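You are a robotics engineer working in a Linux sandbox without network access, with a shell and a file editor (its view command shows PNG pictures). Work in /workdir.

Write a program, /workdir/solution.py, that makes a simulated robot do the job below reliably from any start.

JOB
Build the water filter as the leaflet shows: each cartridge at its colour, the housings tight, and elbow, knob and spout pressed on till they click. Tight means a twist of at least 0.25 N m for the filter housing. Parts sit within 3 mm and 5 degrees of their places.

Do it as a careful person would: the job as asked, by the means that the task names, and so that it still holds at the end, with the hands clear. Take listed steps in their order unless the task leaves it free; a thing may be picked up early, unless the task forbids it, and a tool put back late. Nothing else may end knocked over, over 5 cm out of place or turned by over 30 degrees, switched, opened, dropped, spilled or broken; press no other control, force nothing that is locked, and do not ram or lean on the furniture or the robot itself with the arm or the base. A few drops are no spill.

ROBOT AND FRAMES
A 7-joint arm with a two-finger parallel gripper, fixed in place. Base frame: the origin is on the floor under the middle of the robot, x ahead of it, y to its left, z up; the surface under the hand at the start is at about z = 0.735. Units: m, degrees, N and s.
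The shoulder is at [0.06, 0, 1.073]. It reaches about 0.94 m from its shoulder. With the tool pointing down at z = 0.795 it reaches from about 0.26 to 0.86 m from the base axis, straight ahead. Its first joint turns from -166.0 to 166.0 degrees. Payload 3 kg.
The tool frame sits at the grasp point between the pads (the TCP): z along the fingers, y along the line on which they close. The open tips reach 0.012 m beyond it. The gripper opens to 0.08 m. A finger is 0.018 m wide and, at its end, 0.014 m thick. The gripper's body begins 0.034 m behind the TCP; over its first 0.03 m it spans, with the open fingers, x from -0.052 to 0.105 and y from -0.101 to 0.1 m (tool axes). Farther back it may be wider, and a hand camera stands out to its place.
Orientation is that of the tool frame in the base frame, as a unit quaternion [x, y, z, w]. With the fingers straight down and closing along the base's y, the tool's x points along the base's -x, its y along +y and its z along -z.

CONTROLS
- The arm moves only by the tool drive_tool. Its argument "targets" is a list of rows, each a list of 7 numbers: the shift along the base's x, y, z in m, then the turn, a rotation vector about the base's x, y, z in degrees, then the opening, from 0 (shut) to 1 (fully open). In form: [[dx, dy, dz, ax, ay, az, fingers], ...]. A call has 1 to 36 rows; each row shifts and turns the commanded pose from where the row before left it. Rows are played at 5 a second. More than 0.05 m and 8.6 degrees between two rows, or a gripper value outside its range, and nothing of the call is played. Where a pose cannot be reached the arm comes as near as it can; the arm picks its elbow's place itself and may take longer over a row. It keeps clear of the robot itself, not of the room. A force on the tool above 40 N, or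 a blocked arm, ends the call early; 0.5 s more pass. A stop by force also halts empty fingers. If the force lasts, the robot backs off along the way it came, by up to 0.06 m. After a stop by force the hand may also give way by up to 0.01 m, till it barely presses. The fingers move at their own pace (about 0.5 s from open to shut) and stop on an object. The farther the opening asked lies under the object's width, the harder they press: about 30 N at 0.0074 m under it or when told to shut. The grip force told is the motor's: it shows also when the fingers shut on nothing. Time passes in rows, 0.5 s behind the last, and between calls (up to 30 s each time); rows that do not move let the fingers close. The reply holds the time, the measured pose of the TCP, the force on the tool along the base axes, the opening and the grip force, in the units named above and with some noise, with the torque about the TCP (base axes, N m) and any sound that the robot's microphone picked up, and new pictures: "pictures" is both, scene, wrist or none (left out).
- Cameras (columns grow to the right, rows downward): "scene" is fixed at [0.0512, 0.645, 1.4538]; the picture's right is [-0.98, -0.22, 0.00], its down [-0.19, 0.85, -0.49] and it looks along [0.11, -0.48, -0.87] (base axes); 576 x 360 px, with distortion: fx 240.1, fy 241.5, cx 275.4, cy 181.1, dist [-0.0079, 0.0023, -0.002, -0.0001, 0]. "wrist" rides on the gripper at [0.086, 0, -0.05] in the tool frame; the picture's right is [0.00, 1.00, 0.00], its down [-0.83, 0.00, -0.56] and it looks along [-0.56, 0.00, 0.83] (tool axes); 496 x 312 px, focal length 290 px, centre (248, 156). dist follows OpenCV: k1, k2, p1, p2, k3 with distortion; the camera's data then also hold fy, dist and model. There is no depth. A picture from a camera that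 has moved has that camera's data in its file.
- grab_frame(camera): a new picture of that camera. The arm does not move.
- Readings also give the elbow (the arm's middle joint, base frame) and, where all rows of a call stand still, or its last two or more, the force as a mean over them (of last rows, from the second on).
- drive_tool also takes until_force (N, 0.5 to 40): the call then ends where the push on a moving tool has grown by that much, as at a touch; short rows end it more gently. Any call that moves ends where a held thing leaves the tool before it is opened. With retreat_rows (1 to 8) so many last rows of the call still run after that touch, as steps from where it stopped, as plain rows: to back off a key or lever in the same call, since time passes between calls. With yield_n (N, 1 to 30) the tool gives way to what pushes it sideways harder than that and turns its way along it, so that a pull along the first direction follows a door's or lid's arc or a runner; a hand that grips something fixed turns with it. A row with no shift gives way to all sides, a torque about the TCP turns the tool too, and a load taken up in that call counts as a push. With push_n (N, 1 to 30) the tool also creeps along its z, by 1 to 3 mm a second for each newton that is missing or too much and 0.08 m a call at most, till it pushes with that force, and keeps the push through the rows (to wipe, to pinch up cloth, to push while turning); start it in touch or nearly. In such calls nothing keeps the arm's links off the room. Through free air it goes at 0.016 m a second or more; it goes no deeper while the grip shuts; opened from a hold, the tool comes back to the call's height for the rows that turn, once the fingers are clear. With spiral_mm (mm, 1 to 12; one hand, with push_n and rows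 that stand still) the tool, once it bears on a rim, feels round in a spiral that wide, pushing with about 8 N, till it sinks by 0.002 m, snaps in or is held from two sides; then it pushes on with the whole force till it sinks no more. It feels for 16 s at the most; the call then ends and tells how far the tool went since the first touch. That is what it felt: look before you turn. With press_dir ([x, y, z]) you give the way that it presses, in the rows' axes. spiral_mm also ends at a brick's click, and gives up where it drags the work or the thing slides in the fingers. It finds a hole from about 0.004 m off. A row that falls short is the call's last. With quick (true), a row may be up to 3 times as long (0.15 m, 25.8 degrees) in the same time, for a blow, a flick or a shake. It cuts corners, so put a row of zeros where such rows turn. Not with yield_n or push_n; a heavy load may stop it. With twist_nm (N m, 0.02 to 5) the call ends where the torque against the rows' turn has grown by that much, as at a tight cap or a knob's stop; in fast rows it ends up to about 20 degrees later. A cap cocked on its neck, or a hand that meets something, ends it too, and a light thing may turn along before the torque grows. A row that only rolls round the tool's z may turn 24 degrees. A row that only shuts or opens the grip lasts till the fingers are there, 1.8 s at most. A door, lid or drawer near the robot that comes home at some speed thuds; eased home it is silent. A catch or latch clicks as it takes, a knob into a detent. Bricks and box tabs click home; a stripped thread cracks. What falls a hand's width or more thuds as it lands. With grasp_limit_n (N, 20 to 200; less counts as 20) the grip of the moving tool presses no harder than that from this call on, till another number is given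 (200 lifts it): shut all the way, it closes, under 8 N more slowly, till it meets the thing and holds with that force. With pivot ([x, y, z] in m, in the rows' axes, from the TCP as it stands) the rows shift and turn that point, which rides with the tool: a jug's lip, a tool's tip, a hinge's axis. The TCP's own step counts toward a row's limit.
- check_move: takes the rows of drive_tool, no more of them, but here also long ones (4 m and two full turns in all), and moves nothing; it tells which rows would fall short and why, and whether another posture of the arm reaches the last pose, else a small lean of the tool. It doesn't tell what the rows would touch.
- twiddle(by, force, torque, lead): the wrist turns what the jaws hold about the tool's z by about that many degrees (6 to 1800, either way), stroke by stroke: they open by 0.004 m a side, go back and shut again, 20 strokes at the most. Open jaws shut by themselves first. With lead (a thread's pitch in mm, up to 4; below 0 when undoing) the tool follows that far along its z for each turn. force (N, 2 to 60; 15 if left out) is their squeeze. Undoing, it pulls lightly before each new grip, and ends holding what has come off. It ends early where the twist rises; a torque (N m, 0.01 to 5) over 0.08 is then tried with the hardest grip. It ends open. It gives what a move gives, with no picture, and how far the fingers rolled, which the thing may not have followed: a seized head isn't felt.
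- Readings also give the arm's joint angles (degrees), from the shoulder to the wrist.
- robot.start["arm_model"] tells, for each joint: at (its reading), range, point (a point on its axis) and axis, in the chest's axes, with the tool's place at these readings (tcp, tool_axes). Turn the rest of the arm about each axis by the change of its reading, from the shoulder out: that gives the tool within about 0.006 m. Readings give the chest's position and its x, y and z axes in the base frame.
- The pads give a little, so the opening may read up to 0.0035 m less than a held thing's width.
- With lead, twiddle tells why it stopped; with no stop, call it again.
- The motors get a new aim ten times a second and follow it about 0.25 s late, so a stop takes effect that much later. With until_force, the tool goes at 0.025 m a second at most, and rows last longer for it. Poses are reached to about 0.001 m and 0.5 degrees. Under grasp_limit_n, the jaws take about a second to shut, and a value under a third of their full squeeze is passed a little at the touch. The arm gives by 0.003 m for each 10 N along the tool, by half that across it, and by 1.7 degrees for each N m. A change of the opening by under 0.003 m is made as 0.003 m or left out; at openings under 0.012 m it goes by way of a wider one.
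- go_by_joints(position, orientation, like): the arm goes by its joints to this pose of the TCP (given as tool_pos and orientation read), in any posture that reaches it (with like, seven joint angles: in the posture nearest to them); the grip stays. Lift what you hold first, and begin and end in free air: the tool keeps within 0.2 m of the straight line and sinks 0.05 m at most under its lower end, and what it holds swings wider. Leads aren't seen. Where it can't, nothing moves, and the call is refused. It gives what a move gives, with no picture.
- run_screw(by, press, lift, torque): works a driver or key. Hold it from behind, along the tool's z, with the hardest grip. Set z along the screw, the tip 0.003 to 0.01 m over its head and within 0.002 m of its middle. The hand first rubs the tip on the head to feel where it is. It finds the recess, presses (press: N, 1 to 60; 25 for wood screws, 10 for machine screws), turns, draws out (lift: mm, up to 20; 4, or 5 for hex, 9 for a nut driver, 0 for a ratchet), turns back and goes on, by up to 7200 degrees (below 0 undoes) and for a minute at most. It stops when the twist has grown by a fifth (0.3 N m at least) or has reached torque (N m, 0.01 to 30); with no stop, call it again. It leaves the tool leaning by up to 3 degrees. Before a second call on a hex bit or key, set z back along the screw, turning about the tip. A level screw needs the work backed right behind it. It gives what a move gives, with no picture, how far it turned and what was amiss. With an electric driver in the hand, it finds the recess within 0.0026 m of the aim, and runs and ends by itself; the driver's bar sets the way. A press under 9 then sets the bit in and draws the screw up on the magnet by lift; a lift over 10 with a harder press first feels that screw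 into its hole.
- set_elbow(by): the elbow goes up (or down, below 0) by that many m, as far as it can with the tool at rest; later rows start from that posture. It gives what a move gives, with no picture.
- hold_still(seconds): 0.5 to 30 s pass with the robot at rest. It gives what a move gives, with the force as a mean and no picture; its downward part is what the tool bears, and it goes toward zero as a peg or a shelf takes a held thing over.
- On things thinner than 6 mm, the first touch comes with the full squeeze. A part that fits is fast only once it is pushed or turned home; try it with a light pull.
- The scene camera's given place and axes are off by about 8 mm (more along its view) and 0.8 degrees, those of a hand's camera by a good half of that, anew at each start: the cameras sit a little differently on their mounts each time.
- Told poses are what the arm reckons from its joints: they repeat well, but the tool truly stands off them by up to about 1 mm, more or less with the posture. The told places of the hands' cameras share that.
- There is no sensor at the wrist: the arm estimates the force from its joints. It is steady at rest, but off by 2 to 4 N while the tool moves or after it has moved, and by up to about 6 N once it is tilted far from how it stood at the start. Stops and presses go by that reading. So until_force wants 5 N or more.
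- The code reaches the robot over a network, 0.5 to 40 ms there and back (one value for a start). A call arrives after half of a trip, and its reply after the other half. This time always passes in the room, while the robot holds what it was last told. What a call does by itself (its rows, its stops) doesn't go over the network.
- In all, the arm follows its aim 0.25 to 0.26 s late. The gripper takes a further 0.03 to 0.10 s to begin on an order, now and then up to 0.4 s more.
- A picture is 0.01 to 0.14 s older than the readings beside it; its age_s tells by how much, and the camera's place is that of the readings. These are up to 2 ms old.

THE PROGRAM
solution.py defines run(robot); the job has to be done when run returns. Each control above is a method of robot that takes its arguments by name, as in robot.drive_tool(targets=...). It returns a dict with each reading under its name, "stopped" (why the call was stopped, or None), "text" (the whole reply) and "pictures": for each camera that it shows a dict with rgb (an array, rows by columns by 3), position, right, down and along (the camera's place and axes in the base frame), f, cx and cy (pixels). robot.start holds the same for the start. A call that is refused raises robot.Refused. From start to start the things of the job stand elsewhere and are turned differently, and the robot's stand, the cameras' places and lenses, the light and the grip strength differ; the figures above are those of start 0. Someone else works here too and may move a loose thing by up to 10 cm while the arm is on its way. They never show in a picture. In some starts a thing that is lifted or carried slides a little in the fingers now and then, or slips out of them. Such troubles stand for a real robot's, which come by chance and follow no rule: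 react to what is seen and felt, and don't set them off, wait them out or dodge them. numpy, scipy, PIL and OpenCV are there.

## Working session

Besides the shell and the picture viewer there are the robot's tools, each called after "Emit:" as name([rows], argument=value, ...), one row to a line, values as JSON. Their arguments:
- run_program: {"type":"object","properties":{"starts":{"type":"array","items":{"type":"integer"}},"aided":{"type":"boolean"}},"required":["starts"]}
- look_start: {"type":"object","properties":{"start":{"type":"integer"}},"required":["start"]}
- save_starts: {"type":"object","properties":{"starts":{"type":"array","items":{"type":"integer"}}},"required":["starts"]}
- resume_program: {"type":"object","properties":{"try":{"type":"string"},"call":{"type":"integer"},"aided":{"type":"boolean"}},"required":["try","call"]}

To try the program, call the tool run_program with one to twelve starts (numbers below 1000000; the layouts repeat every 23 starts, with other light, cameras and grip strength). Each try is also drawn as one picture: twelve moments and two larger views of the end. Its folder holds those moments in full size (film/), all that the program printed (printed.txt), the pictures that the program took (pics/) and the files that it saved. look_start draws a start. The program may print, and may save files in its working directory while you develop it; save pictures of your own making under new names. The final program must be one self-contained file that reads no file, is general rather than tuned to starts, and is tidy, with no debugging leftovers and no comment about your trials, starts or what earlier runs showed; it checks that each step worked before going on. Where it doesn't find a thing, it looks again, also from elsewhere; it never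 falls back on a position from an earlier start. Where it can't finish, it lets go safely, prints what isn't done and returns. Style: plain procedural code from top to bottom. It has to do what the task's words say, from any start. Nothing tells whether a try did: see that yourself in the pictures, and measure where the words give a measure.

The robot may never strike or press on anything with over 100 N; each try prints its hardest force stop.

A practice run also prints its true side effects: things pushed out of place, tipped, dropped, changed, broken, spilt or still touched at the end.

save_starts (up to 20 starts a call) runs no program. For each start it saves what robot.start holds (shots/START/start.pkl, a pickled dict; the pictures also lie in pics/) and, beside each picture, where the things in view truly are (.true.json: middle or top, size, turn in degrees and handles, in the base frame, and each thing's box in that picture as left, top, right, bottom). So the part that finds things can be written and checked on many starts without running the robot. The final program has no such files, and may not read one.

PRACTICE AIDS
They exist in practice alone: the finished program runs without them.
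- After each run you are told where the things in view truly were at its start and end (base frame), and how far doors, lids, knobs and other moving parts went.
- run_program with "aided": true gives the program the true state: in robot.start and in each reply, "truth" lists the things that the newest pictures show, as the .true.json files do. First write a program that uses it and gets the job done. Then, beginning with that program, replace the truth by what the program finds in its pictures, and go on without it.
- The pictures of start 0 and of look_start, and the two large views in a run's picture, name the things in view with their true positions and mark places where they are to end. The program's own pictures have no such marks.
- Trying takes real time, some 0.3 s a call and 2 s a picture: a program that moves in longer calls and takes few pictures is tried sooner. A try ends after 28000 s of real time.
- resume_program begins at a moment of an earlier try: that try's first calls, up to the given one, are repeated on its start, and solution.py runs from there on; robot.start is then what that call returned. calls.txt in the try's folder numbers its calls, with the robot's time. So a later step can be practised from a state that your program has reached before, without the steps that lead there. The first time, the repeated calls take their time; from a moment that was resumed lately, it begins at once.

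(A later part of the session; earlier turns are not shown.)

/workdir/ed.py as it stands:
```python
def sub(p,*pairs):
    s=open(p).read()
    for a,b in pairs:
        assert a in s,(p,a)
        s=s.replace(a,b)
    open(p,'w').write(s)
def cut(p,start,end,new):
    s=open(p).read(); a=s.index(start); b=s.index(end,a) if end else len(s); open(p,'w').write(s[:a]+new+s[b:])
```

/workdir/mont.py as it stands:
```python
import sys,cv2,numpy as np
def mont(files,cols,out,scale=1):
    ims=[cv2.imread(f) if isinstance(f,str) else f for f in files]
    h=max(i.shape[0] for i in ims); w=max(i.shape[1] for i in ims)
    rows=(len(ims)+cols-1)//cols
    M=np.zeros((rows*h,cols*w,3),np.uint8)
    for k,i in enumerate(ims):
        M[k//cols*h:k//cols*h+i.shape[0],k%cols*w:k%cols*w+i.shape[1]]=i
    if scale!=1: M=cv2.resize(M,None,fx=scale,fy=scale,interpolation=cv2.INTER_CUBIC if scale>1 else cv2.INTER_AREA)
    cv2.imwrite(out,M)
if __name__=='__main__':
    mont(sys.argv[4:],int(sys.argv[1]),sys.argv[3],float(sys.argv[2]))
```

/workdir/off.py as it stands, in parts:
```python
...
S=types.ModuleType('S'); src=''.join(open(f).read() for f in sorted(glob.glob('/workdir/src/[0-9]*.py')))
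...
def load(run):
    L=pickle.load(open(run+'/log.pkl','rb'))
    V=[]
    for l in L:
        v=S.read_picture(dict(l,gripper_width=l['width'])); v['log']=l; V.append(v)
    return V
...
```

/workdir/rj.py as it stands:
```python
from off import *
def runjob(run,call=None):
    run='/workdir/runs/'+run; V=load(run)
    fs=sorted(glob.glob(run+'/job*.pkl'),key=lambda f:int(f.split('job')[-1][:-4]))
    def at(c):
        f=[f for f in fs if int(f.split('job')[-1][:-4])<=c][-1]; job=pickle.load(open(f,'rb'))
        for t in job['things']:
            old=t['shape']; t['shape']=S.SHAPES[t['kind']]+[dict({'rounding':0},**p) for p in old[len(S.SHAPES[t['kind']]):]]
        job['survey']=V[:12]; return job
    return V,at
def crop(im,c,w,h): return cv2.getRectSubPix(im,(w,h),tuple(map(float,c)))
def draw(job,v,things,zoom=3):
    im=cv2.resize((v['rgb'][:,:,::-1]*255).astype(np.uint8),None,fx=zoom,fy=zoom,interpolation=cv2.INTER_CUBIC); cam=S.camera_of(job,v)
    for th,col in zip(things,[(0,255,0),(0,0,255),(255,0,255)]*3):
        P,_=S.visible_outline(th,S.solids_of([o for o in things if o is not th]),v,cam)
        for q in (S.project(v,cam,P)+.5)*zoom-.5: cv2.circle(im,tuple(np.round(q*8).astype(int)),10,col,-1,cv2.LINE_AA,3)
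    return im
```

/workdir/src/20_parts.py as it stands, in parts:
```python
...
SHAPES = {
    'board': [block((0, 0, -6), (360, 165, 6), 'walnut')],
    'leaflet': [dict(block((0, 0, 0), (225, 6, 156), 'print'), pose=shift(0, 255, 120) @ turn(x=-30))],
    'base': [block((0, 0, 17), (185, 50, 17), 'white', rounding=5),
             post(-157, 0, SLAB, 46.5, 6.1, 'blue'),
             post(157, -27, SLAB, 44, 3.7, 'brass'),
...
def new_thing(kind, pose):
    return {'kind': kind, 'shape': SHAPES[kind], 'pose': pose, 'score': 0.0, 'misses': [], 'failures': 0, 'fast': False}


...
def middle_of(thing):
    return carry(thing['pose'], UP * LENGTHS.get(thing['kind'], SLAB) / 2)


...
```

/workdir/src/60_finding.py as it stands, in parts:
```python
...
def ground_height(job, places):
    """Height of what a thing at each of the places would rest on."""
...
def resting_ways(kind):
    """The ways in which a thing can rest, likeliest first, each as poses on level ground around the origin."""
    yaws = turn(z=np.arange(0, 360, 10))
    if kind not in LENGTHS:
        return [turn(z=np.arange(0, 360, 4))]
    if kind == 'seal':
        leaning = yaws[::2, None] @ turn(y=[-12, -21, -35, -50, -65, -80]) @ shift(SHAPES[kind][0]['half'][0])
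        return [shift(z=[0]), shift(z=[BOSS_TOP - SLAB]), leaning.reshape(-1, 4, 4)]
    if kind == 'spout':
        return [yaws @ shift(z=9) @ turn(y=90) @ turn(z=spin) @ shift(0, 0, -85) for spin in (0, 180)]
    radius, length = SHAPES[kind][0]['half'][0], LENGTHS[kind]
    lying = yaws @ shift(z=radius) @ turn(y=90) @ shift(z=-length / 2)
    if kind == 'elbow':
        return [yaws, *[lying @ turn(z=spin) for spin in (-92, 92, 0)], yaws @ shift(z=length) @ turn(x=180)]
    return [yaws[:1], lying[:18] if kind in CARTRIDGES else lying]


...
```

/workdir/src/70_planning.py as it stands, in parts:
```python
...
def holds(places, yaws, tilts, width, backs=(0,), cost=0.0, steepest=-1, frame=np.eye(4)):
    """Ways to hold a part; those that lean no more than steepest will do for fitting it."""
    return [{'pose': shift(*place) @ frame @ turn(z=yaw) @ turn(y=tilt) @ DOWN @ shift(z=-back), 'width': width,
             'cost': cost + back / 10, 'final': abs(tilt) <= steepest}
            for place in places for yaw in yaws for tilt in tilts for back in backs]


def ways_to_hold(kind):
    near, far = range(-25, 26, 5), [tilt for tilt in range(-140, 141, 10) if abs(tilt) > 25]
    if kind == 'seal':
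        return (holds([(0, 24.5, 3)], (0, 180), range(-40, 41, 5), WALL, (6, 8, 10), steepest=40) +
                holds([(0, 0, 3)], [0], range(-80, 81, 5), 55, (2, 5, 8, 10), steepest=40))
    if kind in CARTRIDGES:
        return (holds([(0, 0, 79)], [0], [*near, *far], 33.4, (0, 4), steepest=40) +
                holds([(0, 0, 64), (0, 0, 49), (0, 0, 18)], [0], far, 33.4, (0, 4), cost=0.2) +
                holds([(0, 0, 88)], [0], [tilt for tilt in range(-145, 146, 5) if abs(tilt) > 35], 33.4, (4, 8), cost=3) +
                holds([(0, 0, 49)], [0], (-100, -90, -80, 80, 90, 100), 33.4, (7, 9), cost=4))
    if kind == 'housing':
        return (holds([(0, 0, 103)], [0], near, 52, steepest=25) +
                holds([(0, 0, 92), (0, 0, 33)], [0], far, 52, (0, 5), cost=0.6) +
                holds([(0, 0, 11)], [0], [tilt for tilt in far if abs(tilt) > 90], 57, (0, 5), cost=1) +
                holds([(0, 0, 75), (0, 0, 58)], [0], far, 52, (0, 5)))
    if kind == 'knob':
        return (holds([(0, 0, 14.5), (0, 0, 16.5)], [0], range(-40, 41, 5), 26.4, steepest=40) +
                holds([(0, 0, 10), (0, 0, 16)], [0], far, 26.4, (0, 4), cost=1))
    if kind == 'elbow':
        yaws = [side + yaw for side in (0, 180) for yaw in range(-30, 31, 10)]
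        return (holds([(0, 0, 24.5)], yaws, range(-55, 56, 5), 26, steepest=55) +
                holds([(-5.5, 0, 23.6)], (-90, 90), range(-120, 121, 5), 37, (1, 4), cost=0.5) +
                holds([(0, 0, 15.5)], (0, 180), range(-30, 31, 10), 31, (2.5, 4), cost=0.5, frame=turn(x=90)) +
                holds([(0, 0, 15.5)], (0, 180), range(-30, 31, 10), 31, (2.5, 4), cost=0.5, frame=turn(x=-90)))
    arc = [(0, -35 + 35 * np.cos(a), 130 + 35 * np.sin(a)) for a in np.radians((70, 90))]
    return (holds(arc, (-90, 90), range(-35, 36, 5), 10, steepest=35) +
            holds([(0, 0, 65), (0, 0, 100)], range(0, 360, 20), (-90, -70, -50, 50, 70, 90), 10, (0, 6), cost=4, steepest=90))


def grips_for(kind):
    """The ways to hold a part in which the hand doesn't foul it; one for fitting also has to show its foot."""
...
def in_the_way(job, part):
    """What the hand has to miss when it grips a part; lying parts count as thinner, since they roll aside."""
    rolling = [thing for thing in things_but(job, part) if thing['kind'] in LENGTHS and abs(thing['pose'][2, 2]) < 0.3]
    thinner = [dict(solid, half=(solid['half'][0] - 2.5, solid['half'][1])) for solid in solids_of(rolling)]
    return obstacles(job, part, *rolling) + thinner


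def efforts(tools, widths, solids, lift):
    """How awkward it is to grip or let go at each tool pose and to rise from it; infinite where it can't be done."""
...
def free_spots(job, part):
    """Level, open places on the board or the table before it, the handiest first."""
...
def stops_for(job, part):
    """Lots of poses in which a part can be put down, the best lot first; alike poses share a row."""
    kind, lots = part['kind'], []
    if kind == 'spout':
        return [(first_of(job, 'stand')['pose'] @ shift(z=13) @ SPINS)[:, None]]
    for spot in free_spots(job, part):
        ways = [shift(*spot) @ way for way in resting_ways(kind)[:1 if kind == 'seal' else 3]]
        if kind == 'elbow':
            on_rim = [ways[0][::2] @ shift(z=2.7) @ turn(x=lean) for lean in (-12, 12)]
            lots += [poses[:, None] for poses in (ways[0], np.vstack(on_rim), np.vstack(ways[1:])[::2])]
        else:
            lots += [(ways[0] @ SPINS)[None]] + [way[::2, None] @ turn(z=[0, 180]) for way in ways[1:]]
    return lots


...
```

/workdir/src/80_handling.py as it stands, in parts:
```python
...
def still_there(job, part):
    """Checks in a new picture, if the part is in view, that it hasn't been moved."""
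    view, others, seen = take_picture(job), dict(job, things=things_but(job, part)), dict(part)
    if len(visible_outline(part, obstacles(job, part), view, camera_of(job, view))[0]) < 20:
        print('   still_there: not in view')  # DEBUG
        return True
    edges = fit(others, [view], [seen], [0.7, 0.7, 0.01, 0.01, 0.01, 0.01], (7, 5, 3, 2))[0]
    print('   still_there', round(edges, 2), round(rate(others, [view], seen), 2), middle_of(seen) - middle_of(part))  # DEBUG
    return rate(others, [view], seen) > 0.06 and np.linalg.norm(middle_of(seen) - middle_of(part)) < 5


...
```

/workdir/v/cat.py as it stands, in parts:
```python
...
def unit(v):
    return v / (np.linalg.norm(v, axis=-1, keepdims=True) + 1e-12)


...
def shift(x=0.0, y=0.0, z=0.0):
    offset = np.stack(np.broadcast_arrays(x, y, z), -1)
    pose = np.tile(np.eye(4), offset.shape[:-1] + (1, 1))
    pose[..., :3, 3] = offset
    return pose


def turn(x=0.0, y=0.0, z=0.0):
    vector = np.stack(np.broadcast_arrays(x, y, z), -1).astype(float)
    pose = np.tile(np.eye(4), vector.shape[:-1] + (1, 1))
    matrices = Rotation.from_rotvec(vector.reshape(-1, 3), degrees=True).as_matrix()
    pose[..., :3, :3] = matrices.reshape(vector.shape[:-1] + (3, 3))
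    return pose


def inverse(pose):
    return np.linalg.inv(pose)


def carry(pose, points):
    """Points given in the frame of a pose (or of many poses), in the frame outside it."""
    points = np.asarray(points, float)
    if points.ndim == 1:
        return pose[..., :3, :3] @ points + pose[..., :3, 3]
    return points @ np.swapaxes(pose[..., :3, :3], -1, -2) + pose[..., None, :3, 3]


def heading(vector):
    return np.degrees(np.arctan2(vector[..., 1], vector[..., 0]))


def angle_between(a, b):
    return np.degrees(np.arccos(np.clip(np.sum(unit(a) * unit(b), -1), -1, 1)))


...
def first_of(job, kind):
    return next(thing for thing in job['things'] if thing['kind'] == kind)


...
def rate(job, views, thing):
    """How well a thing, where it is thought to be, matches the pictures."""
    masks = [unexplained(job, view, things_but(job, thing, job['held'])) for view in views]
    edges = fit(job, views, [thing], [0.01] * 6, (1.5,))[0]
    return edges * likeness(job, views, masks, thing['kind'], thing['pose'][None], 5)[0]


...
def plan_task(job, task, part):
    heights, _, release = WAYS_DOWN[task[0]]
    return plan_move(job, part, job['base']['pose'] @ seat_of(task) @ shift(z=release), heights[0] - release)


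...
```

```bash
cd /workdir && python3 - <<'E'
from ed import *
sub('src/80_handling.py',
('''    """Checks in a new picture, if the part is in view, that it hasn't been moved."""''',
'''    """Checks in a new picture, if the part is in view, that it hasn't been moved since it was last found."""'''),
("""    return rate(others, [view], seen) > 0.06 and np.linalg.norm(middle_of(seen) - middle_of(part)) < 5
""","""    plain = edges > (0.4 if part['kind'] == 'spout' else 0.55) and rate(others, [view], seen) > 0.08
    confirmed = any(np.linalg.norm(middle_of(part) - place) < 4 for place in part['doubts'])
    part['doubts'] = [middle_of(part)]
    return confirmed or plain and np.linalg.norm(middle_of(seen) - middle_of(part)) < 3.5
"""))
sub('src/20_parts.py',
("""    return {'kind': kind, 'shape': SHAPES[kind], 'pose': pose, 'score': 0.0, 'misses': [], 'failures': 0, 'fast': False}""",
"""    return {'kind': kind, 'shape': SHAPES[kind], 'pose': pose, 'score': 0.0,
            'misses': [], 'doubts': [], 'failures': 0, 'fast': False}"""))
E
p(){ sed -n "$2,$3p" runs/$1/trace.txt | cut -c1-230; echo; }; p 032_start11 231 236; p 032_start11 607 612; p 032_start18 231 236; p 032_start20 462 468; p 032_start20 628 635; grep -n -A14 "dropped" runs/032_start20/out.txt | cut -c1-200
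```

```text
231 1r d[0. 0. 0.] a[0. 0. 0.] o34  -> p[928.  150.4 818.8] q[11 76 -3 44  6 31 -5] f[2.5, -0.9, 1.0] w34.2 g0.0  
232 1r d[0. 0. 0.] a[0. 0. 0.] o0  -> p[927.9 150.5 818.8] q[11 76 -3 44  6 31 -5] f[2.5, -0.9, 1.0] w32.7 g35.3  
233 4r d[ 0.  0. 32.] a[0. 0. 0.] o0 {'until_force': 9} -> p[928.  150.2 850.6] q[11 71 -3 48  6 31 -5] f[3.5, -0.4, -1.5] w32.3 g35.2  
234 32r d[-283.7  401.2   75. ] a[ 1.9  2.7 88. ] o0  -> p[903.4 216.2 954.3] q[ 13  58   2  56   5  39 -14] f[2.4, -0.1, 1.5] w0.0 g25.1 stopped in row 8: the held thing left the tool; the commanded pose is  
235 1r d[0. 0. 0.] a[0. 0. 0.] o55  -> p[903.5 216.1 954.7] q[ 13  57   2  56   5  39 -14] f[1.8, 0.0, 1.2] w55.9 g0.0  
236 2r d[-0.   0.1 18. ] a[0. 0. 0.] o55  -> p[903.5 216.1 972.1] q[ 13  56   2  56   5  40 -13] f[2.9, -0.6, -0.2] w55.9 g0.1  

607 1r d[0. 0. 0.] a[0. 0. 0.] o27  -> p[568.1 114.7 760.7] q[ -22   37   28  125   22   32 -127] f[1.3, -0.4, 1.5] w27.4 g0.0  
608 1r d[0. 0. 0.] a[0. 0. 0.] o0  -> p[568.1 114.7 760.6] q[ -22   37   28  125   22   32 -127] f[1.3, -0.4, 1.5] w25.5 g34.9  
609 4r d[ 0.  0. 32.] a[0. 0. 0.] o0 {'until_force': 9} -> p[567.6 114.6 792.2] q[ -24   33   30  126   23   36 -126] f[1.8, -0.5, -1.9] w25.5 g35.1  
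610 34r d[ 32.8 490.2  46.8] a[ -27.7  -27.3 -123.5] o0  -> p[598.3 179.5 792.6] q[ -5  34  20 120  18  33 -91] f[1.0, -0.4, 0.2] w0.0 g24.7 stopped in row 5: the held thing left the tool; the commanded pose is  
611 1r d[0. 0. 0.] a[0. 0. 0.] o48  -> p[598.  179.8 792.4] q[ -5  34  20 120  18  33 -91] f[2.1, -0.7, 1.3] w47.5 g0.1  
612 2r d[ 2.6 -0.  17.8] a[0. 0. 0.] o48  -> p[600.4 179.7 810.8] q[ -5  31  20 120  18  35 -91] f[2.0, -0.9, -0.4] w47.5 g0.0  

231 1r d[0. 0. 0.] a[0. 0. 0.] o34  -> p[716.4  34.8 815.3] q[  5  39  -2 102   1  40  -3] f[0.6, 0.6, 0.9] w34.6 g0.0  
232 1r d[0. 0. 0.] a[0. 0. 0.] o0  -> p[716.3  34.9 815.3] q[  5  39  -2 102   1  40  -3] f[0.5, 0.8, 0.8] w32.8 g39.1  
233 4r d[ 0.  0. 32.] a[0. 0. 0.] o0 {'until_force': 9} -> p[715.9  34.9 846.7] q[  5  35  -2 102   1  42  -3] f[1.3, 0.6, -1.6] w32.8 g39.4  
234 31r d[-131.2  507.8   76.5] a[ 0.1 -0.1 40.6] o0  -> p[722.1  96.3 861.8] q[ 8 36  0 99  0 45 -2] f[0.3, -0.7, 1.4] w0.0 g30.3 stopped in row 4: the held thing left the tool; the commanded pose is  
235 1r d[0. 0. 0.] a[0. 0. 0.] o55  -> p[721.9  96.5 862.1] q[ 8 36  0 99  0 45 -2] f[0.5, 0.6, 1.5] w55.9 g0.1  
236 2r d[-0.   0.1 18. ] a[0. 0. 0.] o55  -> p[722.   96.5 880.2] q[ 8 34  0 99  0 47 -2] f[-0.7, 2.4, 0.2] w55.9 g0.1  

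462 1r d[0. 0. 0.] a[0. 0. 0.] o74 {'pictures': 'wrist'} -> p[338.1 515.7 836.4] q[ 37  54  43  86 -51  97 -12] f[-0.1, -1.6, 1.9] w74.4 g0.2  
463 15r d[ -0.   -0.5 -59.3] a[ 0.2 -0.1  0.1] o74 {'until_force': 7.0} -> p[338.  515.8 775.9] q[ 39  61  41  84 -54  93 -10] f[-0.6, -0.9, 0.7] w74.4 g0.1  
464 1r d[0. 0. 0.] a[0. 0. 0.] o53  -> p[338.  515.8 775.9] q[ 39  61  41  84 -54  93 -10] f[-0.6, -0.9, 0.8] w53.3 g0.2  
465 1r d[0. 0. 0.] a[0. 0. 0.] o0  -> p[338.  515.8 775.8] q[ 39  61  41  84 -54  93 -10] f[-0.4, -0.4, 0.5] w51.4 g28.3  
466 4r d[ 0.  0. 32.] a[0. 0. 0.] o0 {'until_force': 9} -> p[338.1 515.1 808.5] q[ 38  57  42  86 -52  95 -11] f[-1.0, -0.3, 0.3] w51.4 g28.0  
467 19r d[-120.7  -42.8   67. ] a[70.5 64.3 34.7] o0  -> p[240.7 483.5 868.6] q[-14  66  75 127 -41  51 -61] f[1.2, -1.8, 0.8] w0.0 g21.3 stopped in row 15: the held thing left the tool; the commanded pose is 
468 1r d[0. 0. 0.] a[0. 0. 0.] o74  -> p[240.4 483.7 868.7] q[-14  66  75 127 -41  51 -61] f[-0.5, -1.6, 2.2] w73.6 g0.1  

628 25r d[-26.3  -4.  -41.2] a[ -23.2  -10.1 -130.2] o53  -> p[562.4  26.1 792. ] q[-112  -52  119  126   59   50  -84] f[1.2, 0.0, 1.1] w53.3 g0.1  
629 1r d[0. 0. 0.] a[0. 0. 0.] o53 {'pictures': 'wrist'} -> p[562.2  26.4 792.1] q[-112  -52  119  126   59   50  -85] f[1.2, 0.0, 0.9] w53.3 g0.1  
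630 11r d[ -1.2   1.6 -41.2] a[-0.  -0.3  0.1] o53 {'until_force': 7.0} -> p[561.3  27.2 751.6] q[-116  -55  124  125   63   47  -86] f[-0.7, -2.0, 0.2] w53.3 g0.1  
631 1r d[0. 0. 0.] a[0. 0. 0.] o32  -> p[561.3  27.3 751.7] q[-116  -55  124  125   63   47  -86] f[-0.3, -2.2, 0.3] w31.8 g9.5  
632 1r d[0. 0. 0.] a[0. 0. 0.] o0  -> p[561.3  27.3 751.7] q[-116  -55  124  125   63   47  -86] f[-0.4, -2.2, 0.2] w31.8 g27.1  
633 4r d[ 0.  0. 32.] a[0. 0. 0.] o0 {'until_force': 9} -> p[560.9  27.9 783.2] q[-112  -52  120  126   60   49  -85] f[-0.5, -0.6, 0.4] w31.8 g26.9  
634 5r d[ 1.9  2.8 14.2] a[ -8.8   7.  -20.8] o0  -> p[562.6  30.5 797.8] q[-111  -58  115  120   52   63  -58] f[0.8, -0.5, 1.0] w0.0 g22.1 stopped in row 5: the held thing left the tool; the commanded pose is  
635 1r d[0. 0. 0.] a[0. 0. 0.] o53  -> p[562.6  30.5 797.8] q[-111  -58  115  120   52   63  -58] f[0.8, -0.6, 1.1] w53.6 g0.1  

168:!! dropped housing 467
169-   find_again base 60 [0.07, 0.34] moved [0.32 0.66 0.  ]
170-   find_again housing 60 [0.42, 0.04] moved [-19.49  45.32 -33.67]
171-   find_again housing 60 [0.42, 0.56] moved [ 0.15 -0.37  0.05]
172-[487 p131] ('housing', 90.0, 0) at [226. 519. 762.] err [ 0.35 -0.21 -1.12] yaw -16.4 cost 5.1 tilt -50 h 95 yaw 0 stop [215. 473. 735.] up 1.00
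173-   still_there 0.85 0.32 [-0.57  0.1  -0.  ]
174-   gripped 53.3 27.9
175-   lower 35.4 [0.26 0.75] [2.4, -1.0, 1.4] 
176-   measure_grip [0.9  0.84] gain 0.03 [-0.19 -0.03 -0.89] [-0.    0.25  0.01] ERR [-0.6 -0.8 -0.4] tilt 0/0
177-   lower 7.6 [-0.39 -0.41] [1.2, -1.2, 0.9] 
178-   lower -0.6 [0.   0.32] [2.2, -1.4, 2.3] stopped in row 7: the force on the tool changed by as much as was asked; the commanded pose now lies on the row's line, as far along as the tool got
179-   find_again housing 60 [0.36, 0.5] moved [0.81 1.2  0.09]
180-[509 p137] ('housing', 90.0, 0) at [216. 475. 795.] err [ 0.84  0.2  -0.55] yaw 166.7 cost 0.4 tilt 10 h 103 yaw 0 direct
181-   still_there 0.9 0.24 [-0.43 -0.07 -0.  ]
182-   gripped 52.5 27.7
--
223:!! dropped elbow 634
224-   find_again base 60 [0.1, 0.28] moved [ 0.08 -0.88 -0.  ]
225-   find_again elbow 60 [0.49, 0.04] moved [-5.17 20.82 -2.76]
226-[648 p166] ('elbow', -157, 0) at [557.  51. 748.] err [-0.11 -1.6  -0.57] yaw -0.2 cost 13.4 tilt 44 h 15 yaw 0 stop [550.  40. 748.] up 0.00
227-   still_there 0.74 0.5 [0.14 0.01 0.  ]
228-   gripped 31.8 28.4
229-   lower 34.7 [0.16 0.61] [-0.1, -0.8, 0.7] 
230-   measure_grip [0.8  0.82] gain 0.01 [-0.22 -0.07  0.01] [ 0.07 -0.22 -0.09] ERR [ 0.5 -0.7 -0.6] tilt 90/89
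231-   lower 7.3 [-0.06  0.18] [1.6, -1.3, 1.2] 
232-   lower -0.6 [-0.05 -0.01] [-0.1, 0.7, 3.7] stopped in row 7: the force on the tool changed by as much as was asked; the commanded pose now lies on the row's line, as far along as the tool got
233-   find_again elbow 60 [0.44, 0.59] moved [-2.66 -2.31 -0.5 ]
234-[670 p172] ('elbow', -157, 0) at [560.  28. 747.] err [-0.51 -0.72 -1.5 ] yaw 0.4 cost 14.4 tilt 17 h 16 yaw 22 stop [554.  43. 748.] up 0.00
235-   still_there 0.68 0.45 [0.  0.2 0. ]
236-   gripped 31.8 27.1
237-   lower 34.8 [0.04 0.15] [-0.3, -0.4, 1.3] 
```

```bash
cd /workdir && grep -h "^\[.*elbow'\|dropped elbow" runs/032_start*/out.txt | cut -c1-170; python3 - <<'E'
import glob,re,numpy as np
from off import *
am=pickle.load(open('shots/14/start.pkl','rb'))['arm_model']
from scipy.spatial.transform import Rotation as R
def fk(q):
    T=np.eye(4); out=[]
    for a,p,ax,v in zip(am['at'],am['point'],am['axis'],q):
        p=np.array(p)*1000+[0,0,1073]; out.append(S.carry(T,p))
        T=T@S.shift(*p)@S.turn(*(np.array(ax)*(v-a)))@S.shift(*-p)
    tool=S.shift(*(np.array(am['tcp'])*1000+[0,0,1073])); tool[:3,:3]=np.array(am['tool_axes']).T
    return out,T@tool
for f in sorted(glob.glob('runs/032_*/trace.txt')):
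    Q=np.array([m.group(1).split() for m in re.finditer(r' q\[(.*?)\]',open(f).read())],float)
    sw=[];ez=[]
    for q in Q[::2]:
        pts,tool=fk(q); w,e=pts[4],pts[3]; line=S.unit(w-S.SHOULDER); up=S.unit(S.UP-line[2]*line); d=e-S.SHOULDER; d=d-(d@line)*line
        sw.append(np.degrees(np.arctan2(np.cross(up,d)@line,up@d))); ez.append(e[2])
    print(f[5:17],'swivel',np.round(np.percentile(sw,[0,10,50,90,100])),'elbow z min',round(min(ez)),'qmin',Q.min(0),'qmax',Q.max(0))
E
```

```text
[536 p133] ('elbow', -157, 0) at [681. 323. 761.] err [0.19 0.24 0.53] yaw 1.0 cost 16.4 tilt -85 h 24 yaw -90 stop [553. 120. 748.] up 0.00
[558 p139] ('elbow', -157, 0) at [568. 115. 748.] err [-0.07  0.06  0.19] yaw 1.1 cost 11.1 tilt 70 h 25 yaw 90 stop [568. 115. 738.] up 0.98
[580 p145] ('elbow', -157, 0) at [569. 114. 751.] err [-0.41  0.6   0.63] yaw -0.9 cost 4.7 tilt 20 h 24 yaw -30 stop [568. 115. 735.] up 1.00
[602 p151] ('elbow', -157, 0) at [569. 115. 751.] err [0.5  0.25 0.74] yaw -0.7 cost 2.3 tilt -30 h 25 yaw 30 direct
!! dropped elbow 610
[636 p164] ('elbow', -157, 0) at [539. 126. 749.] err [-0.49  0.49  0.17] yaw -0.5 cost 14.1 tilt -5 h 16 yaw -202 stop [556. 125. 748.] up 0.00
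[659 p170] ('elbow', -157, 0) at [570. 118. 748.] err [ 0.05 -0.58  0.09] yaw -0.7 cost 15.3 tilt -47 h 16 yaw -207 stop [556. 125. 748.] up 0.00
[681 p176] ('elbow', -157, 0) at [571. 117. 749.] err [ 0.6  -0.64  0.38] yaw -1.7 cost 14.2 tilt -26 h 16 yaw -218 stop [560. 128. 748.] up 0.00
[703 p182] ('elbow', -157, 0) at [571. 116. 749.] err [-0.36 -0.63  0.31] yaw -0.9 cost 13.8 tilt -6 h 16 yaw -216 stop [560. 128. 748.] up 0.00
[725 p188] ('elbow', -157, 0) at [571. 117. 748.] err [-0.2  -0.11  0.15] yaw -0.7 cost 13.8 tilt -16 h 16 yaw -207 stop [560. 128. 748.] up 0.00
[747 p194] ('elbow', -157, 0) at [570. 116. 748.] err [ 0.28 -0.83  0.26] yaw -1.2 cost 14.1 tilt -22 h 16 yaw -221 stop [560. 128. 748.] up 0.00
[769 p200] ('elbow', -157, 0) at [568. 115. 748.] err [ 0.32 -0.16  0.32] yaw -0.4 cost 8.3 tilt 65 h 25 yaw -90 stop [568. 115. 738.] up 0.98
[791 p206] ('elbow', -157, 0) at [572. 117. 751.] err [0.36 0.67 0.36] yaw 0.3 cost 2.4 tilt -30 h 24 yaw 30 direct
[570 p142] ('elbow', -157, 0) at [591. 285. 763.] err [-0.42 -0.59  0.36] yaw 0.3 cost 3.8 tilt 15 h 24 yaw -190 stop [574.  79. 735.] up 1.00
[592 p148] ('elbow', -157, 0) at [574.  79. 751.] err [-0.05 -1.07  0.34] yaw 0.1 cost 1.6 tilt 50 h 24 yaw -170 direct
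[578 p144] ('elbow', -157, 0) at [662. 287. 764.] err [0.73 0.04 1.3 ] yaw 0.8 cost 3.8 tilt 15 h 24 yaw -200 stop [568. 116. 735.] up 1.00
[600 p150] ('elbow', -157, 0) at [569. 116. 752.] err [0.57 0.35 1.16] yaw 0.8 cost 1.6 tilt 50 h 24 yaw -160 direct
[553 p138] ('elbow', -157, 0) at [660. 355. 761.] err [-0.52  0.6   0.43] yaw 0.8 cost 15.8 tilt 85 h 24 yaw 90 stop [547. 127. 748.] up 0.00
[575 p144] ('elbow', -157, 0) at [562. 122. 748.] err [0.39 0.42 0.25] yaw 0.5 cost 8.8 tilt 65 h 25 yaw 90 stop [561. 122. 738.] up 0.98
[599 p150] ('elbow', -157, 0) at [562. 118. 751.] err [-0.33 -0.05  0.39] yaw 0.6 cost 1.7 tilt 50 h 24 yaw -160 direct
[537 p136] ('elbow', -157, 0) at [607. 305. 760.] err [ 0.41 -0.28  0.25] yaw 0.1 cost 14.9 tilt -15 h 15 yaw -23 stop [572.  42. 748.] up 0.00
[559 p142] ('elbow', -157, 0) at [580.  29. 748.] err [-0.07 -0.15  0.07] yaw 0.7 cost 8.1 tilt 65 h 25 yaw 90 stop [580.  29. 738.] up 0.98
[581 p148] ('elbow', -157, 0) at [580.  30. 751.] err [-0.31 -0.41  0.33] yaw 0.6 cost 2.4 tilt -20 h 25 yaw -10 direct
[516 p126] ('elbow', -157, 0) at [625. 322. 763.] err [-0.68  0.23  0.25] yaw 0.3 cost 3.9 tilt 15 h 24 yaw -190 stop [561. 123. 735.] up 1.00
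[538 p132] ('elbow', -157, 0) at [560. 123. 751.] err [-0.39  0.72  0.33] yaw 1.0 cost 1.7 tilt 50 h 25 yaw -160 direct
[580 p147] ('elbow', -157, 0) at [682. 235. 758.] err [ 0.5  -0.99 -1.7 ] yaw 0.5 cost 14.7 tilt 11 h 16 yaw -0 stop [554.  43. 748.] up 0.00
[603 p153] ('elbow', -157, 0) at [561.  30. 746.] err [-0.04 -0.8  -1.53] yaw 0.9 cost 14.4 tilt -75 h 25 yaw -90 stop [550.  40. 748.] up 0.00
[626 p159] ('elbow', -157, 0) at [561.  28. 747.] err [-0.19 -0.91 -1.24] yaw 0.6 cost 14.3 tilt 13 h 16 yaw 6 stop [554.  43. 748.] up 0.00
!! dropped elbow 634
[648 p166] ('elbow', -157, 0) at [557.  51. 748.] err [-0.11 -1.6  -0.57] yaw -0.2 cost 13.4 tilt 44 h 15 yaw 0 stop [550.  40. 748.] up 0.00
[670 p172] ('elbow', -157, 0) at [560.  28. 747.] err [-0.51 -0.72 -1.5 ] yaw 0.4 cost 14.4 tilt 17 h 16 yaw 22 stop [554.  43. 748.] up 0.00
[692 p178] ('elbow', -157, 0) at [559.  28. 747.] err [-0.48 -0.8  -1.11] yaw 0.2 cost 13.8 tilt 32 h 16 yaw -37 stop [550.  40. 748.] up 0.00
[714 p184] ('elbow', -157, 0) at [562.  31. 747.] err [-0.18 -1.07 -1.36] yaw 1.0 cost 14.0 tilt -75 h 25 yaw -90 stop [550.  40. 748.] up 0.00
[737 p190] ('elbow', -157, 0) at [561.  27. 747.] err [-0.13 -1.01 -1.49] yaw 0.7 cost 14.4 tilt 3 h 16 yaw -17 stop [554.  43. 748.] up 0.00
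[759 p196] ('elbow', -157, 0) at [559.  29. 747.] err [-0.33 -1.36 -1.29] yaw 1.4 cost 13.6 tilt 36 h 16 yaw -8 stop [550.  40. 748.] up 0.00
[781 p202] ('elbow', -157, 0) at [562.  30. 747.] err [ 0.01 -0.55 -1.12] yaw 0.3 cost 14.0 tilt -75 h 25 yaw -90 stop [550.  40. 748.] up 0.00
[804 p208] ('elbow', -157, 0) at [560.  28. 747.] err [-0.58 -1.09 -1.3 ] yaw 0.8 cost 14.4 tilt 27 h 16 yaw 7 stop [554.  43. 748.] up 0.00
[826 p214] ('elbow', -157, 0) at [562.  30. 747.] err [-0.2  -0.78 -1.18] yaw 0.8 cost 8.6 tilt 70 h 25 yaw 90 stop [562.  30. 738.] up 0.98
[848 p220] ('elbow', -157, 0) at [562.  30. 750.] err [-0.57 -1.3  -0.72] yaw 0.4 cost 1.7 tilt 45 h 24 yaw -180 direct
[620 p160] ('elbow', -157, 0) at [591. 286. 763.] err [-0.28 -0.08  0.23] yaw 0.5 cost 4.1 tilt 10 h 24 yaw -190 stop [583.  30. 735.] up 1.00
[642 p166] ('elbow', -157, 0) at [583.  30. 751.] err [0.18 0.17 0.13] yaw 1.6 cost 1.7 tilt 50 h 24 yaw -160 direct
[569 p144] ('elbow', -157, 0) at [ 570. -266.  763.] err [-0.18 -1.1   0.73] yaw 0.4 cost 3.7 tilt 15 h 25 yaw -200 stop [ 383. -400.  735.] up 1.00
[591 p150] ('elbow', -157, 0) at [ 383. -401.  751.] err [-0.42 -0.41  0.6 ] yaw 0.2 cost 1.5 tilt 50 h 24 yaw -200 direct
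032_start11/ swivel [-29.  -8.   9.  21.  41.] elbow z min 1070 qmin [ -41.  -38.  -38.   40.  -67.   20. -172.] qmax [ 83.  76.  53. 153.  34. 123.  89.]
032_start12/ swivel [-16.  -0.  16.  44.  73.] elbow z min 1096 qmin [ -67.  -20.  -32.   49.  -86.   21. -174.] qmax [ 82.  78.  85. 143.  57. 120. 107.]
032_start13/ swivel [-39. -18.  15.  45.  73.] elbow z min 1065 qmin [ -50.  -31.  -58.   46.  -83.   16. -176.] qmax [ 83.  80.  85. 142.  44. 127. 112.]
032_start14/ swivel [-27.  -6.   4.  19.  28.] elbow z min 1143 qmin [ -12.  -16.  -36.   57.  -34.   30. -158.] qmax [ 45.  64.  35. 128.  23. 102.  88.]
032_start15/ swivel [-21.  -6.   8.  47.  64.] elbow z min 1095 qmin [ -63.  -20.  -45.   49.  -91.   20. -177.] qmax [ 79.  78.  91. 140.  36. 125. 103.]
032_start16/ swivel [-18.  -5.   5.  16.  31.] elbow z min 1115 qmin [ -13.  -18.  -38.   48.  -40.   25. -169.] qmax [ 57.  76.  39. 144.  58.  97. 103.]
032_start18/ swivel [-19.   1.  16.  37.  60.] elbow z min 1103 qmin [ -62.  -27.  -33.   53.  -80.   15. -167.] qmax [ 80.  75.  73. 151.  43. 129.  86.]
032_start19/ swivel [-26. -12.  -1.  10.  24.] elbow z min 1122 qmin [ -10.  -24.  -44.   53.  -38.   35. -171.] qmax [ 61.  67.  31. 138.  89.  97.  84.]
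032_start2/t swivel [-8.  1. 19. 44. 62.] elbow z min 1066 qmin [ -53.  -32.  -24.   48.  -86.   37. -170.] qmax [ 60.  83.  84. 147.  28. 121. 111.]
032_start20/ swivel [-74. -54.  -5.  28.  63.] elbow z min 1065 qmin [-142.  -86.  -23.   48.  -60.   19. -208.] qmax [ 39.  76. 144. 142.  78. 119. 103.]
032_start22/ swivel [-63. -50.   9.  34.  55.] elbow z min 1076 qmin [-133.  -81.  -27.   54.  -62.   21. -192.] qmax [ 56.  81. 160. 141.  69. 100.  98.]
032_start8/t swivel [-53. -40. -13.  12.  39.] elbow z min 1128 qmin [ -63.  -21. -121.   60.  -49.   16. -195.] qmax [ 92.  71.  49. 148.  76. 125.  91.]
```

```bash
cd /workdir && sed -i "s/old=t\['shape'\];/old=t['shape']; t.setdefault('doubts',[]);/" rj.py && cat > t4.py <<'E'
from t3 import *
def desc(P): return f"{P[:3,3].round()} axis az {S.heading(P[:3,2]):.0f} el {90-S.angle_between(P[:3,2],S.UP):.1f} outlet el {90-S.angle_between(-P[:3,0],S.UP):.1f} az {S.heading(-P[:3,0]):.0f}"
def tdesc(T): return f"tool tilt {S.angle_between(T[:3,2],-S.UP):.0f} az {S.heading(T[:3,2]):.0f} cam {'up' if T[2,0]>0 else 'down'} slope {T[2,1]:.2f} z {T[2,3]:.0f}"
import sys
for run,calls in (('032_start20',(580,603,626,670,692,714,826)),('032_start11',(536,558,580,636,659,681,703,769))):
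    V,at=runjob(run)
    for c in calls:
        job=at(c); part=S.first_of(job,'elbow'); pl=S.plan_task(job,('elbow',-157,0),part)
        print(run,c,desc(part['pose']),'|',tdesc(pl['tool']),'w',pl['width'],round(pl['cost'],1)); print('        ->',desc(pl['goal']),'|',tdesc(pl['goal']@S.inverse(pl['pose'])@pl['tool']))
E
python3 t4.py
```

```text
032_start20 580 [680. 250. 758.] axis az -84 el 0.5 outlet el -2.0 az -174 | tool tilt 8 az -171 cam up slope -0.01 z 762 w 31 14.5
        -> [554.  43. 748.] axis az -60 el 0.0 outlet el -2.0 az -150 | tool tilt 8 az -150 cam up slope 0.00 z 752
032_start20 603 [553.  44. 747.] axis az -59 el -1.7 outlet el -0.2 az -149 | tool tilt 10 az -159 cam up slope 0.03 z 750 w 31 14.3
        -> [554.  43. 748.] axis az -60 el 0.0 outlet el -2.0 az -150 | tool tilt 8 az -150 cam up slope 0.00 z 752
032_start20 626 [549.  37. 748.] axis az -39 el -2.2 outlet el -12.8 az -129 | tool tilt 7 az -146 cam up slope 0.04 z 751 w 31 14.2
        -> [554.  43. 748.] axis az -60 el 0.0 outlet el -2.0 az -150 | tool tilt 18 az -150 cam up slope 0.00 z 752
032_start20 670 [548.  38. 747.] axis az -39 el -1.8 outlet el -13.4 az -130 | tool tilt 7 az -145 cam up slope 0.03 z 751 w 31 14.2
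        -> [554.  43. 748.] axis az -60 el 0.0 outlet el -2.0 az -150 | tool tilt 18 az -150 cam up slope 0.00 z 752
032_start20 692 [551.  42. 748.] axis az -59 el -1.8 outlet el -13.4 az -150 | tool tilt 17 az -156 cam up slope 0.03 z 751 w 31 13.7
        -> [550.  40. 748.] axis az -40 el 0.0 outlet el -2.0 az -130 | tool tilt 28 az -130 cam up slope -0.00 z 751
032_start20 714 [550.  40. 747.] axis az -39 el -2.0 outlet el 0.1 az -129 | tool tilt 17 az 141 cam up slope -0.00 z 750 w 37 14.0
        -> [550.  40. 748.] axis az -40 el 0.0 outlet el -2.0 az -130 | tool tilt 15 az 133 cam up slope 0.03 z 752
032_start20 826 [554.  44. 747.] axis az -59 el -1.8 outlet el -0.1 az -149 | tool tilt 22 az 121 cam down slope -0.00 z 750 w 37 8.6
        -> [562.  30. 738.] axis az 170 el 78.0 outlet el 0.0 az 80 | tool tilt 58 az 170 cam up slope -0.00 z 763
032_start11 536 [671. 311. 761.] axis az 52 el -0.4 outlet el -1.5 az -38 | tool tilt 6 az -143 cam up slope 0.03 z 764 w 37 16.0
        -> [553. 120. 748.] axis az -20 el 0.0 outlet el -2.0 az -110 | tool tilt 5 az 138 cam up slope 0.03 z 752
032_start11 558 [554. 120. 749.] axis az -19 el -2.3 outlet el 1.6 az -109 | tool tilt 22 az 165 cam down slope 0.03 z 752 w 37 10.9
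        -> [568. 115. 738.] axis az -70 el 78.0 outlet el 0.0 az -160 | tool tilt 58 az -70 cam up slope 0.00 z 763
032_start11 580 [569. 114. 736.] axis az -62 el 89.2 outlet el 0.1 az -160 | tool tilt 20 az 169 cam up slope 0.01 z 760 w 26 4.7
        -> [568. 115. 735.] axis az 0 el 90.0 outlet el 0.0 az -100 | tool tilt 20 az -130 cam up slope -0.00 z 760
032_start11 636 [553. 131. 748.] axis az -159 el 0.1 outlet el -14.2 az -69 | tool tilt 24 az 112 cam up slope -0.00 z 752 w 31 14.1
        -> [560. 128. 748.] axis az -60 el 0.0 outlet el -2.0 az 30 | tool tilt 12 az -150 cam up slope -0.00 z 752
032_start11 659 [559. 128. 749.] axis az -41 el -3.1 outlet el -12.1 az 49 | tool tilt 12 az -145 cam up slope 0.05 z 752 w 31 15.1
        -> [560. 128. 748.] axis az -60 el 0.0 outlet el -2.0 az 30 | tool tilt 2 az -150 cam up slope -0.00 z 752
032_start11 681 [559. 127. 749.] axis az -42 el -2.4 outlet el -11.7 az 48 | tool tilt 22 az -138 cam up slope 0.04 z 752 w 31 14.1
        -> [560. 128. 748.] axis az -60 el 0.0 outlet el -2.0 az 30 | tool tilt 12 az -150 cam up slope -0.00 z 752
032_start11 703 [563. 130. 749.] axis az -60 el 0.4 outlet el -14.4 az 30 | tool tilt 24 az -149 cam up slope -0.01 z 752 w 31 13.8
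        -> [560. 128. 748.] axis az -60 el 0.0 outlet el -2.0 az 30 | tool tilt 12 az -150 cam up slope -0.00 z 752
032_start11 769 [561. 128. 748.] axis az -60 el 0.7 outlet el -1.5 az 30 | tool tilt 24 az 123 cam down slope 0.03 z 752 w 37 8.3
        -> [568. 115. 738.] axis az -170 el 78.0 outlet el 0.0 az -80 | tool tilt 53 az -170 cam up slope -0.00 z 763
```

```bash
cd /workdir && python3 - <<'E'
from ed import *
sub('src/70_planning.py',
("""        return (holds([(0, 0, 24.5)], yaws, range(-55, 56, 5), 26, steepest=55) +
                holds([(-5.5, 0, 23.6)], (-90, 90), range(-120, 121, 5), 37, (1, 4), cost=0.5) +
                holds([(0, 0, 15.5)], (0, 180), range(-30, 31, 10), 31, (2.5, 4), cost=0.5, frame=turn(x=90)) +
                holds([(0, 0, 15.5)], (0, 180), range(-30, 31, 10), 31, (2.5, 4), cost=0.5, frame=turn(x=-90)))
""","""        tilts = [side * tilt for side in (-1, 1) for tilt in range(30, 127, 6)]
        lengthwise = [hold for skew in (-13, -7, 0, 7, 13) for hold in holds(
            [carry(turn(z=skew), (-5.5, 0, 23.6))], (skew - 90, skew + 90), tilts, 37.5, [6], cost=0.5 + abs(skew) / 50)]
        endwise = [hold for side in (-90, 90) for hold in holds(
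            [(0, 0, 15.5)], (0, 180), range(-30, 31, 15), 31, [4], cost=0.5, frame=turn(x=side))]
        return (holds([(0, 0, 24.5)], yaws, range(-55, 56, 5), 26, steepest=55) + lengthwise + endwise +
                holds([(0, 0, 15)], (0, 180), range(50, 311, 10), 26, [5], cost=1))
"""),
("""            on_rim = [ways[0][::2] @ shift(z=2.7) @ turn(x=lean) for lean in (-12, 12)]""",
"""            on_rim = [ways[0][::2] @ shift(z=3.6) @ turn(x=lean) for lean in (-16, 16)]"""),
("""resting_ways(kind)[:1 if kind == 'seal' else 3]""","""resting_ways(kind)[:1 if kind == 'seal' else 4]"""))
sub('src/60_finding.py',("for spin in (-92, 92, 0)]","for spin in (-97, 97, 0)]"))
E
cat > t5.py <<'E'
from t3 import *
def desc(P): return f"az {S.heading(P[:3,2]):.0f} el {90-S.angle_between(P[:3,2],S.UP):.0f} out {90-S.angle_between(-P[:3,0],S.UP):.0f}"
def tdesc(T): return f"{S.angle_between(T[:3,2],-S.UP):.0f}{'u' if T[2,0]>0 else 'd'}"
rng=np.random.default_rng(1)
for run,c in (('032_start20',580),('032_start11',536),('032_start15',553),('032_start18',537),('032_start20',648),('032_start8',591)):
  V,at=runjob(run)
  for trial in range(3):
    job=at(c); part=S.first_of(job,'elbow'); o=''; t0=time.time()
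    if trial:
        m=S.middle_of(part); g=S.ground_height(job,m[None])[0]; w=S.resting_ways('elbow')[rng.integers(1,5)]; part['pose']=S.shift(*m[:2],g)@w[rng.integers(len(w))]
    for n in range(7):
        pl=S.plan_task(job,('elbow',-157,0),part)
        if not pl: o+=desc(part['pose'])+' NOPLAN'; break
        o+=f"[{desc(part['pose'])} c{pl['cost']:.1f} w{pl['width']} {tdesc(pl['tool'])}>{tdesc(pl['goal']@S.inverse(pl['pose'])@pl['tool'])}] "
        if pl['direct']: break
        P=pl['goal']
        if P[2,2]>.9: P=S.shift(*P[:2,3],S.ground_height(job,P[None,:3,3])[0])@S.turn(z=S.heading(P[:3,0])+rng.normal()*4)
        elif abs(P[2,0])<.5: P=P@S.turn(z=np.sign(P[2,1])*rng.uniform(-7,7))
        part['pose']=S.shift(z=rng.uniform(-1.4,.5))@P@S.turn(x=rng.normal(),y=rng.normal())
    print(run[4:],o,round(time.time()-t0),flush=True)
E
python3 t5.py
```

```text
start20 [az -84 el 0 out -2 c9.1 w37.5 24d>50u] [az 96 el 89 out -1 c1.8 w26.0 46u>45u]  8
start20 [az 110 el 0 out -7 c13.9 w31.0 7d>7d] [az -80 el 1 out -6 c8.4 w37.5 29d>60u] [az 28 el 89 out -1 c1.7 w26.0 46u>45u]  13
start20 [az -80 el 0 out -7 c9.2 w37.5 30d>60u] [az 16 el 90 out -0 c1.7 w26.0 45u>45u]  4
start11 [az 52 el -0 out -1 c14.7 w37.5 8u>6u] [az -20 el -0 out -3 c10.8 w37.5 24d>50u] [az 150 el 87 out -2 c4.7 w26.0 17u>20u] [az 35 el 90 out 0 c2.4 w26.0 30d>30d]  16
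start11 [az 40 el 0 out -7 c14.0 w37.5 6u>6u] [az -19 el -2 out -9 c10.6 w37.5 26d>50u] [az 127 el 88 out 0 c3.4 w26.0 29d>30d]  12
start11 az -130 el 0 out -7 NOPLAN 0
start15 [az -112 el 1 out -2 c9.8 w37.5 29d>60u] [az 11 el 89 out -1 c2.0 w26.0 51u>50u]  4
start15 az 180 el 0 out 90 NOPLAN 25
start15 az 180 el 0 out 90 NOPLAN 24
start18 [az -40 el 0 out -1 c13.2 w31.0 1d>7d] [az 81 el -0 out -11 c13.2 w31.0 11u>7u] [az 100 el -1 out -11 c13.2 w31.0 11u>7u] [az 100 el -1 out -1 c8.3 w37.5 43u>32d] [az 164 el 90 out 0 c2.3 w26.0 20d>20d]  23
start18 [az -110 el 0 out -7 c9.6 w37.5 36d>54u] [az -121 el 89 out 0 c2.4 w26.0 20d>20d]  3
start18 az -170 el -90 out 0 NOPLAN 19
start20 [az -68 el 1 out -14 c8.7 w37.5 29d>60u] [az 90 el 89 out -0 c1.8 w26.0 45u>45u]  4
start20 az 60 el -90 out 0 NOPLAN 22
start20 az -150 el 0 out 90 NOPLAN 22
start8 [az -15 el 90 out -0 c1.5 w26.0 50u>50u]  0
start8 az -90 el -90 out 0 NOPLAN 18
start8 [az -120 el 0 out -7 c8.5 w37.5 30d>60u] [az -45 el 90 out -0 c1.6 w26.0 50u>50u]  3
```

```bash
cd /workdir && python3 - <<'E'
from ed import *
sub('src/70_planning.py',
("""        endwise = [hold for side in (-90, 90) for hold in holds(
            [(0, 0, 15.5)], (0, 180), range(-30, 31, 15), 31, [4], cost=0.5, frame=turn(x=side))]
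        return (holds([(0, 0, 24.5)], yaws, range(-55, 56, 5), 26, steepest=55) + lengthwise + endwise +
""","""        return (holds([(0, 0, 24.5)], yaws, range(-55, 56, 5), 26, steepest=55) + lengthwise +
                holds([(0, 0, 15.5)], (0, 180), range(0, 360, 15), 31, [5], cost=0.5, frame=turn(x=90)) +
"""))
E
cat > t6.py <<'E'
from t3 import *
V,at=runjob('032_start18'); job=at(559); part=S.first_of(job,'elbow'); m=S.middle_of(part)
g=S.grips_for('elbow'); print({w:(g['width']==w).sum() for w in np.unique(g['width'])})
sol=S.in_the_way(job,part)
spot=S.free_spots(job,part)[0]; print(spot)
stops=S.stops_for(job,part)
up=S.efforts(np.vstack(stops[:2])[:,:,None]@g['pose'],g['width'],sol,40).min((0,1))
for sp in (-90,-97,-104,90,97,104):
  row=[]
  for az in range(0,360,20):
    P=S.shift(*spot)@S.turn(z=az)@S.shift(z=12)@S.turn(y=90)@S.shift(z=-15.5)@S.turn(z=sp)
    e=S.efforts((P@g['pose']),g['width'],sol,40)+g['cost']+up
    row.append(e.min())
  print(sp,np.array(row).round(1))
E
python3 t6.py
```

```text
{np.float64(26.0): np.int64(348), np.float64(31.0): np.int64(48), np.float64(37.5): np.int64(340)}
[580.1   28.59 735.  ]
-90 [2.9 3.  3.  3.  3.  3.  3.7 4.6 4.5 4.4 4.4 4.7 4.1 3.1 2.9 2.8 2.9 3. ]
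-97 [3.2 3.2 3.2 3.3 3.3 3.3 4.  5.  4.9 4.7 4.8 5.1 4.4 3.4 3.2 3.  3.1 3.2]
-104 [3.7 3.7 3.7 3.7 3.7 3.8 4.5 inf 5.4 5.3 5.3 5.5 4.7 3.8 3.6 3.5 3.6 3.7]
90 [2.9 3.  3.  3.  3.  3.  3.7 4.6 4.5 4.4 4.4 5.6 4.1 3.1 2.9 2.8 2.9 3. ]
97 [3.2 3.2 3.3 3.3 3.3 3.3 3.9 5.  4.8 4.7 4.8 6.  4.4 3.4 3.2 3.  3.2 3.2]
104 [3.7 3.7 3.8 3.8 3.8 3.8 4.4 5.5 5.4 5.3 5.3 inf 4.9 3.9 3.7 3.5 3.6 3.7]
```

```bash
cd /workdir && cat > t6.py <<'E'
from t3 import *
def desc(P): return f"{P[:3,3].round()} az {S.heading(P[:3,2]):.0f} el {90-S.angle_between(P[:3,2],S.UP):.0f} out {90-S.angle_between(-P[:3,0],S.UP):.0f}"
def tdesc(T): return f"{S.angle_between(T[:3,2],-S.UP):.0f}{'u' if T[2,0]>0 else 'd'}"
V,at=runjob('032_start18'); job=at(537); part=S.first_of(job,'elbow')
pl=S.plan_task(job,('elbow',-157,0),part); print(desc(part['pose']),desc(pl['goal']),pl['cost'],pl['width'])
spot=S.free_spots(job,part)[0]; print(spot)
for az in range(0,360,30):
  for sp,dz in ((-92,0),(-101,-1)):
    part['pose']=S.shift(*spot)@S.turn(z=az)@S.shift(z=12.9+dz)@S.turn(y=90)@S.shift(z=-15.5)@S.turn(z=sp)
    pl=S.plan_task(job,('elbow',-157,0),part); print(desc(part['pose']),'|',desc(pl['goal']),round(pl['cost'],1),pl['width'],tdesc(pl['tool']),tdesc(pl['goal']@S.inverse(pl['pose'])@pl['tool']),flush=True)
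E
python3 t6.py
```

```text
[595. 315. 760.] az -40 el 0 out -1 [577.  13. 748.] az 80 el 0 out -7 13.108436606494157 31.0
[580.1   28.59 735.  ]
[565.  29. 748.] az 0 el 0 out -2 | [580.  29. 735.] az 0 el 90 out 0 9.9 37.5 30d 60u
[565.  29. 747.] az 0 el 0 out -11 | [580.  29. 735.] az 0 el 90 out 0 10.6 37.5 30d 60u
[567.  21. 748.] az 30 el 0 out -2 | [580.  29. 739.] az 70 el 74 out 0 9.8 37.5 42u 32d
[567.  21. 747.] az 30 el 0 out -11 | [580.  29. 739.] az -150 el 74 out 0 11.5 37.5 24d 50u
[572.  15. 748.] az 60 el 0 out -2 | [580.  29. 739.] az 70 el 74 out 0 9.8 37.5 42u 32d
[572.  15. 747.] az 60 el 0 out -11 | [577.  13. 748.] az 80 el 0 out -7 13.7 31.0 19u 23u
[580.  13. 748.] az 90 el 0 out -2 | [580.  29. 739.] az 70 el 74 out 0 9.8 37.5 42u 32d
[580.  13. 747.] az 90 el 0 out -11 | [577.  13. 748.] az 80 el 0 out -7 13.6 31.0 19u 23u
[588.  15. 748.] az 120 el 0 out -2 | [580.  29. 739.] az 70 el 74 out 0 10.7 37.5 42u 32d
[588.  15. 747.] az 120 el 0 out -11 | [580.  29. 739.] az -150 el 74 out 0 12.7 37.5 13d 62u
[594.  21. 748.] az 150 el 0 out -2 | [580.  29. 739.] az -150 el 74 out 0 10.6 37.5 18d 56u
[594.  21. 747.] az 150 el 0 out -11 | [577.  13. 748.] az 80 el 0 out -7 13.8 31.0 19u 23u
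[596.  29. 748.] az 180 el 0 out -2 | [580.  29. 739.] az -150 el 74 out 0 10.4 37.5 18d 56u
[596.  29. 747.] az 180 el 0 out -11 | [580.  29. 739.] az -150 el 74 out 0 11.2 37.5 18d 56u
[594.  36. 748.] az -150 el 0 out -2 | [580.  29. 739.] az -150 el 74 out 0 10.6 37.5 18d 56u
[594.  36. 747.] az -150 el 0 out -11 | [580.  29. 739.] az -150 el 74 out 0 11.3 37.5 18d 56u
[588.  42. 748.] az -120 el 0 out -2 | [580.  29. 735.] az 0 el 90 out 0 10.0 37.5 30d 60u
[588.  42. 747.] az -120 el 0 out -11 | [580.  29. 735.] az 0 el 90 out 0 10.7 37.5 30d 60u
[580.  44. 748.] az -90 el 0 out -2 | [580.  29. 735.] az 0 el 90 out 0 9.3 37.5 30d 60u
[580.  44. 747.] az -90 el 0 out -11 | [580.  29. 735.] az 0 el 90 out 0 9.9 37.5 30d 60u
[572.  42. 748.] az -60 el 0 out -2 | [580.  29. 735.] az 0 el 90 out 0 9.3 37.5 30d 60u
[572.  42. 747.] az -60 el 0 out -11 | [580.  29. 735.] az 0 el 90 out 0 9.8 37.5 30d 60u
[567.  36. 748.] az -30 el 0 out -2 | [580.  29. 735.] az 0 el 90 out 0 9.4 37.5 30d 60u
[567.  36. 747.] az -30 el 0 out -11 | [580.  29. 735.] az 0 el 90 out 0 10.0 37.5 30d 60u
```

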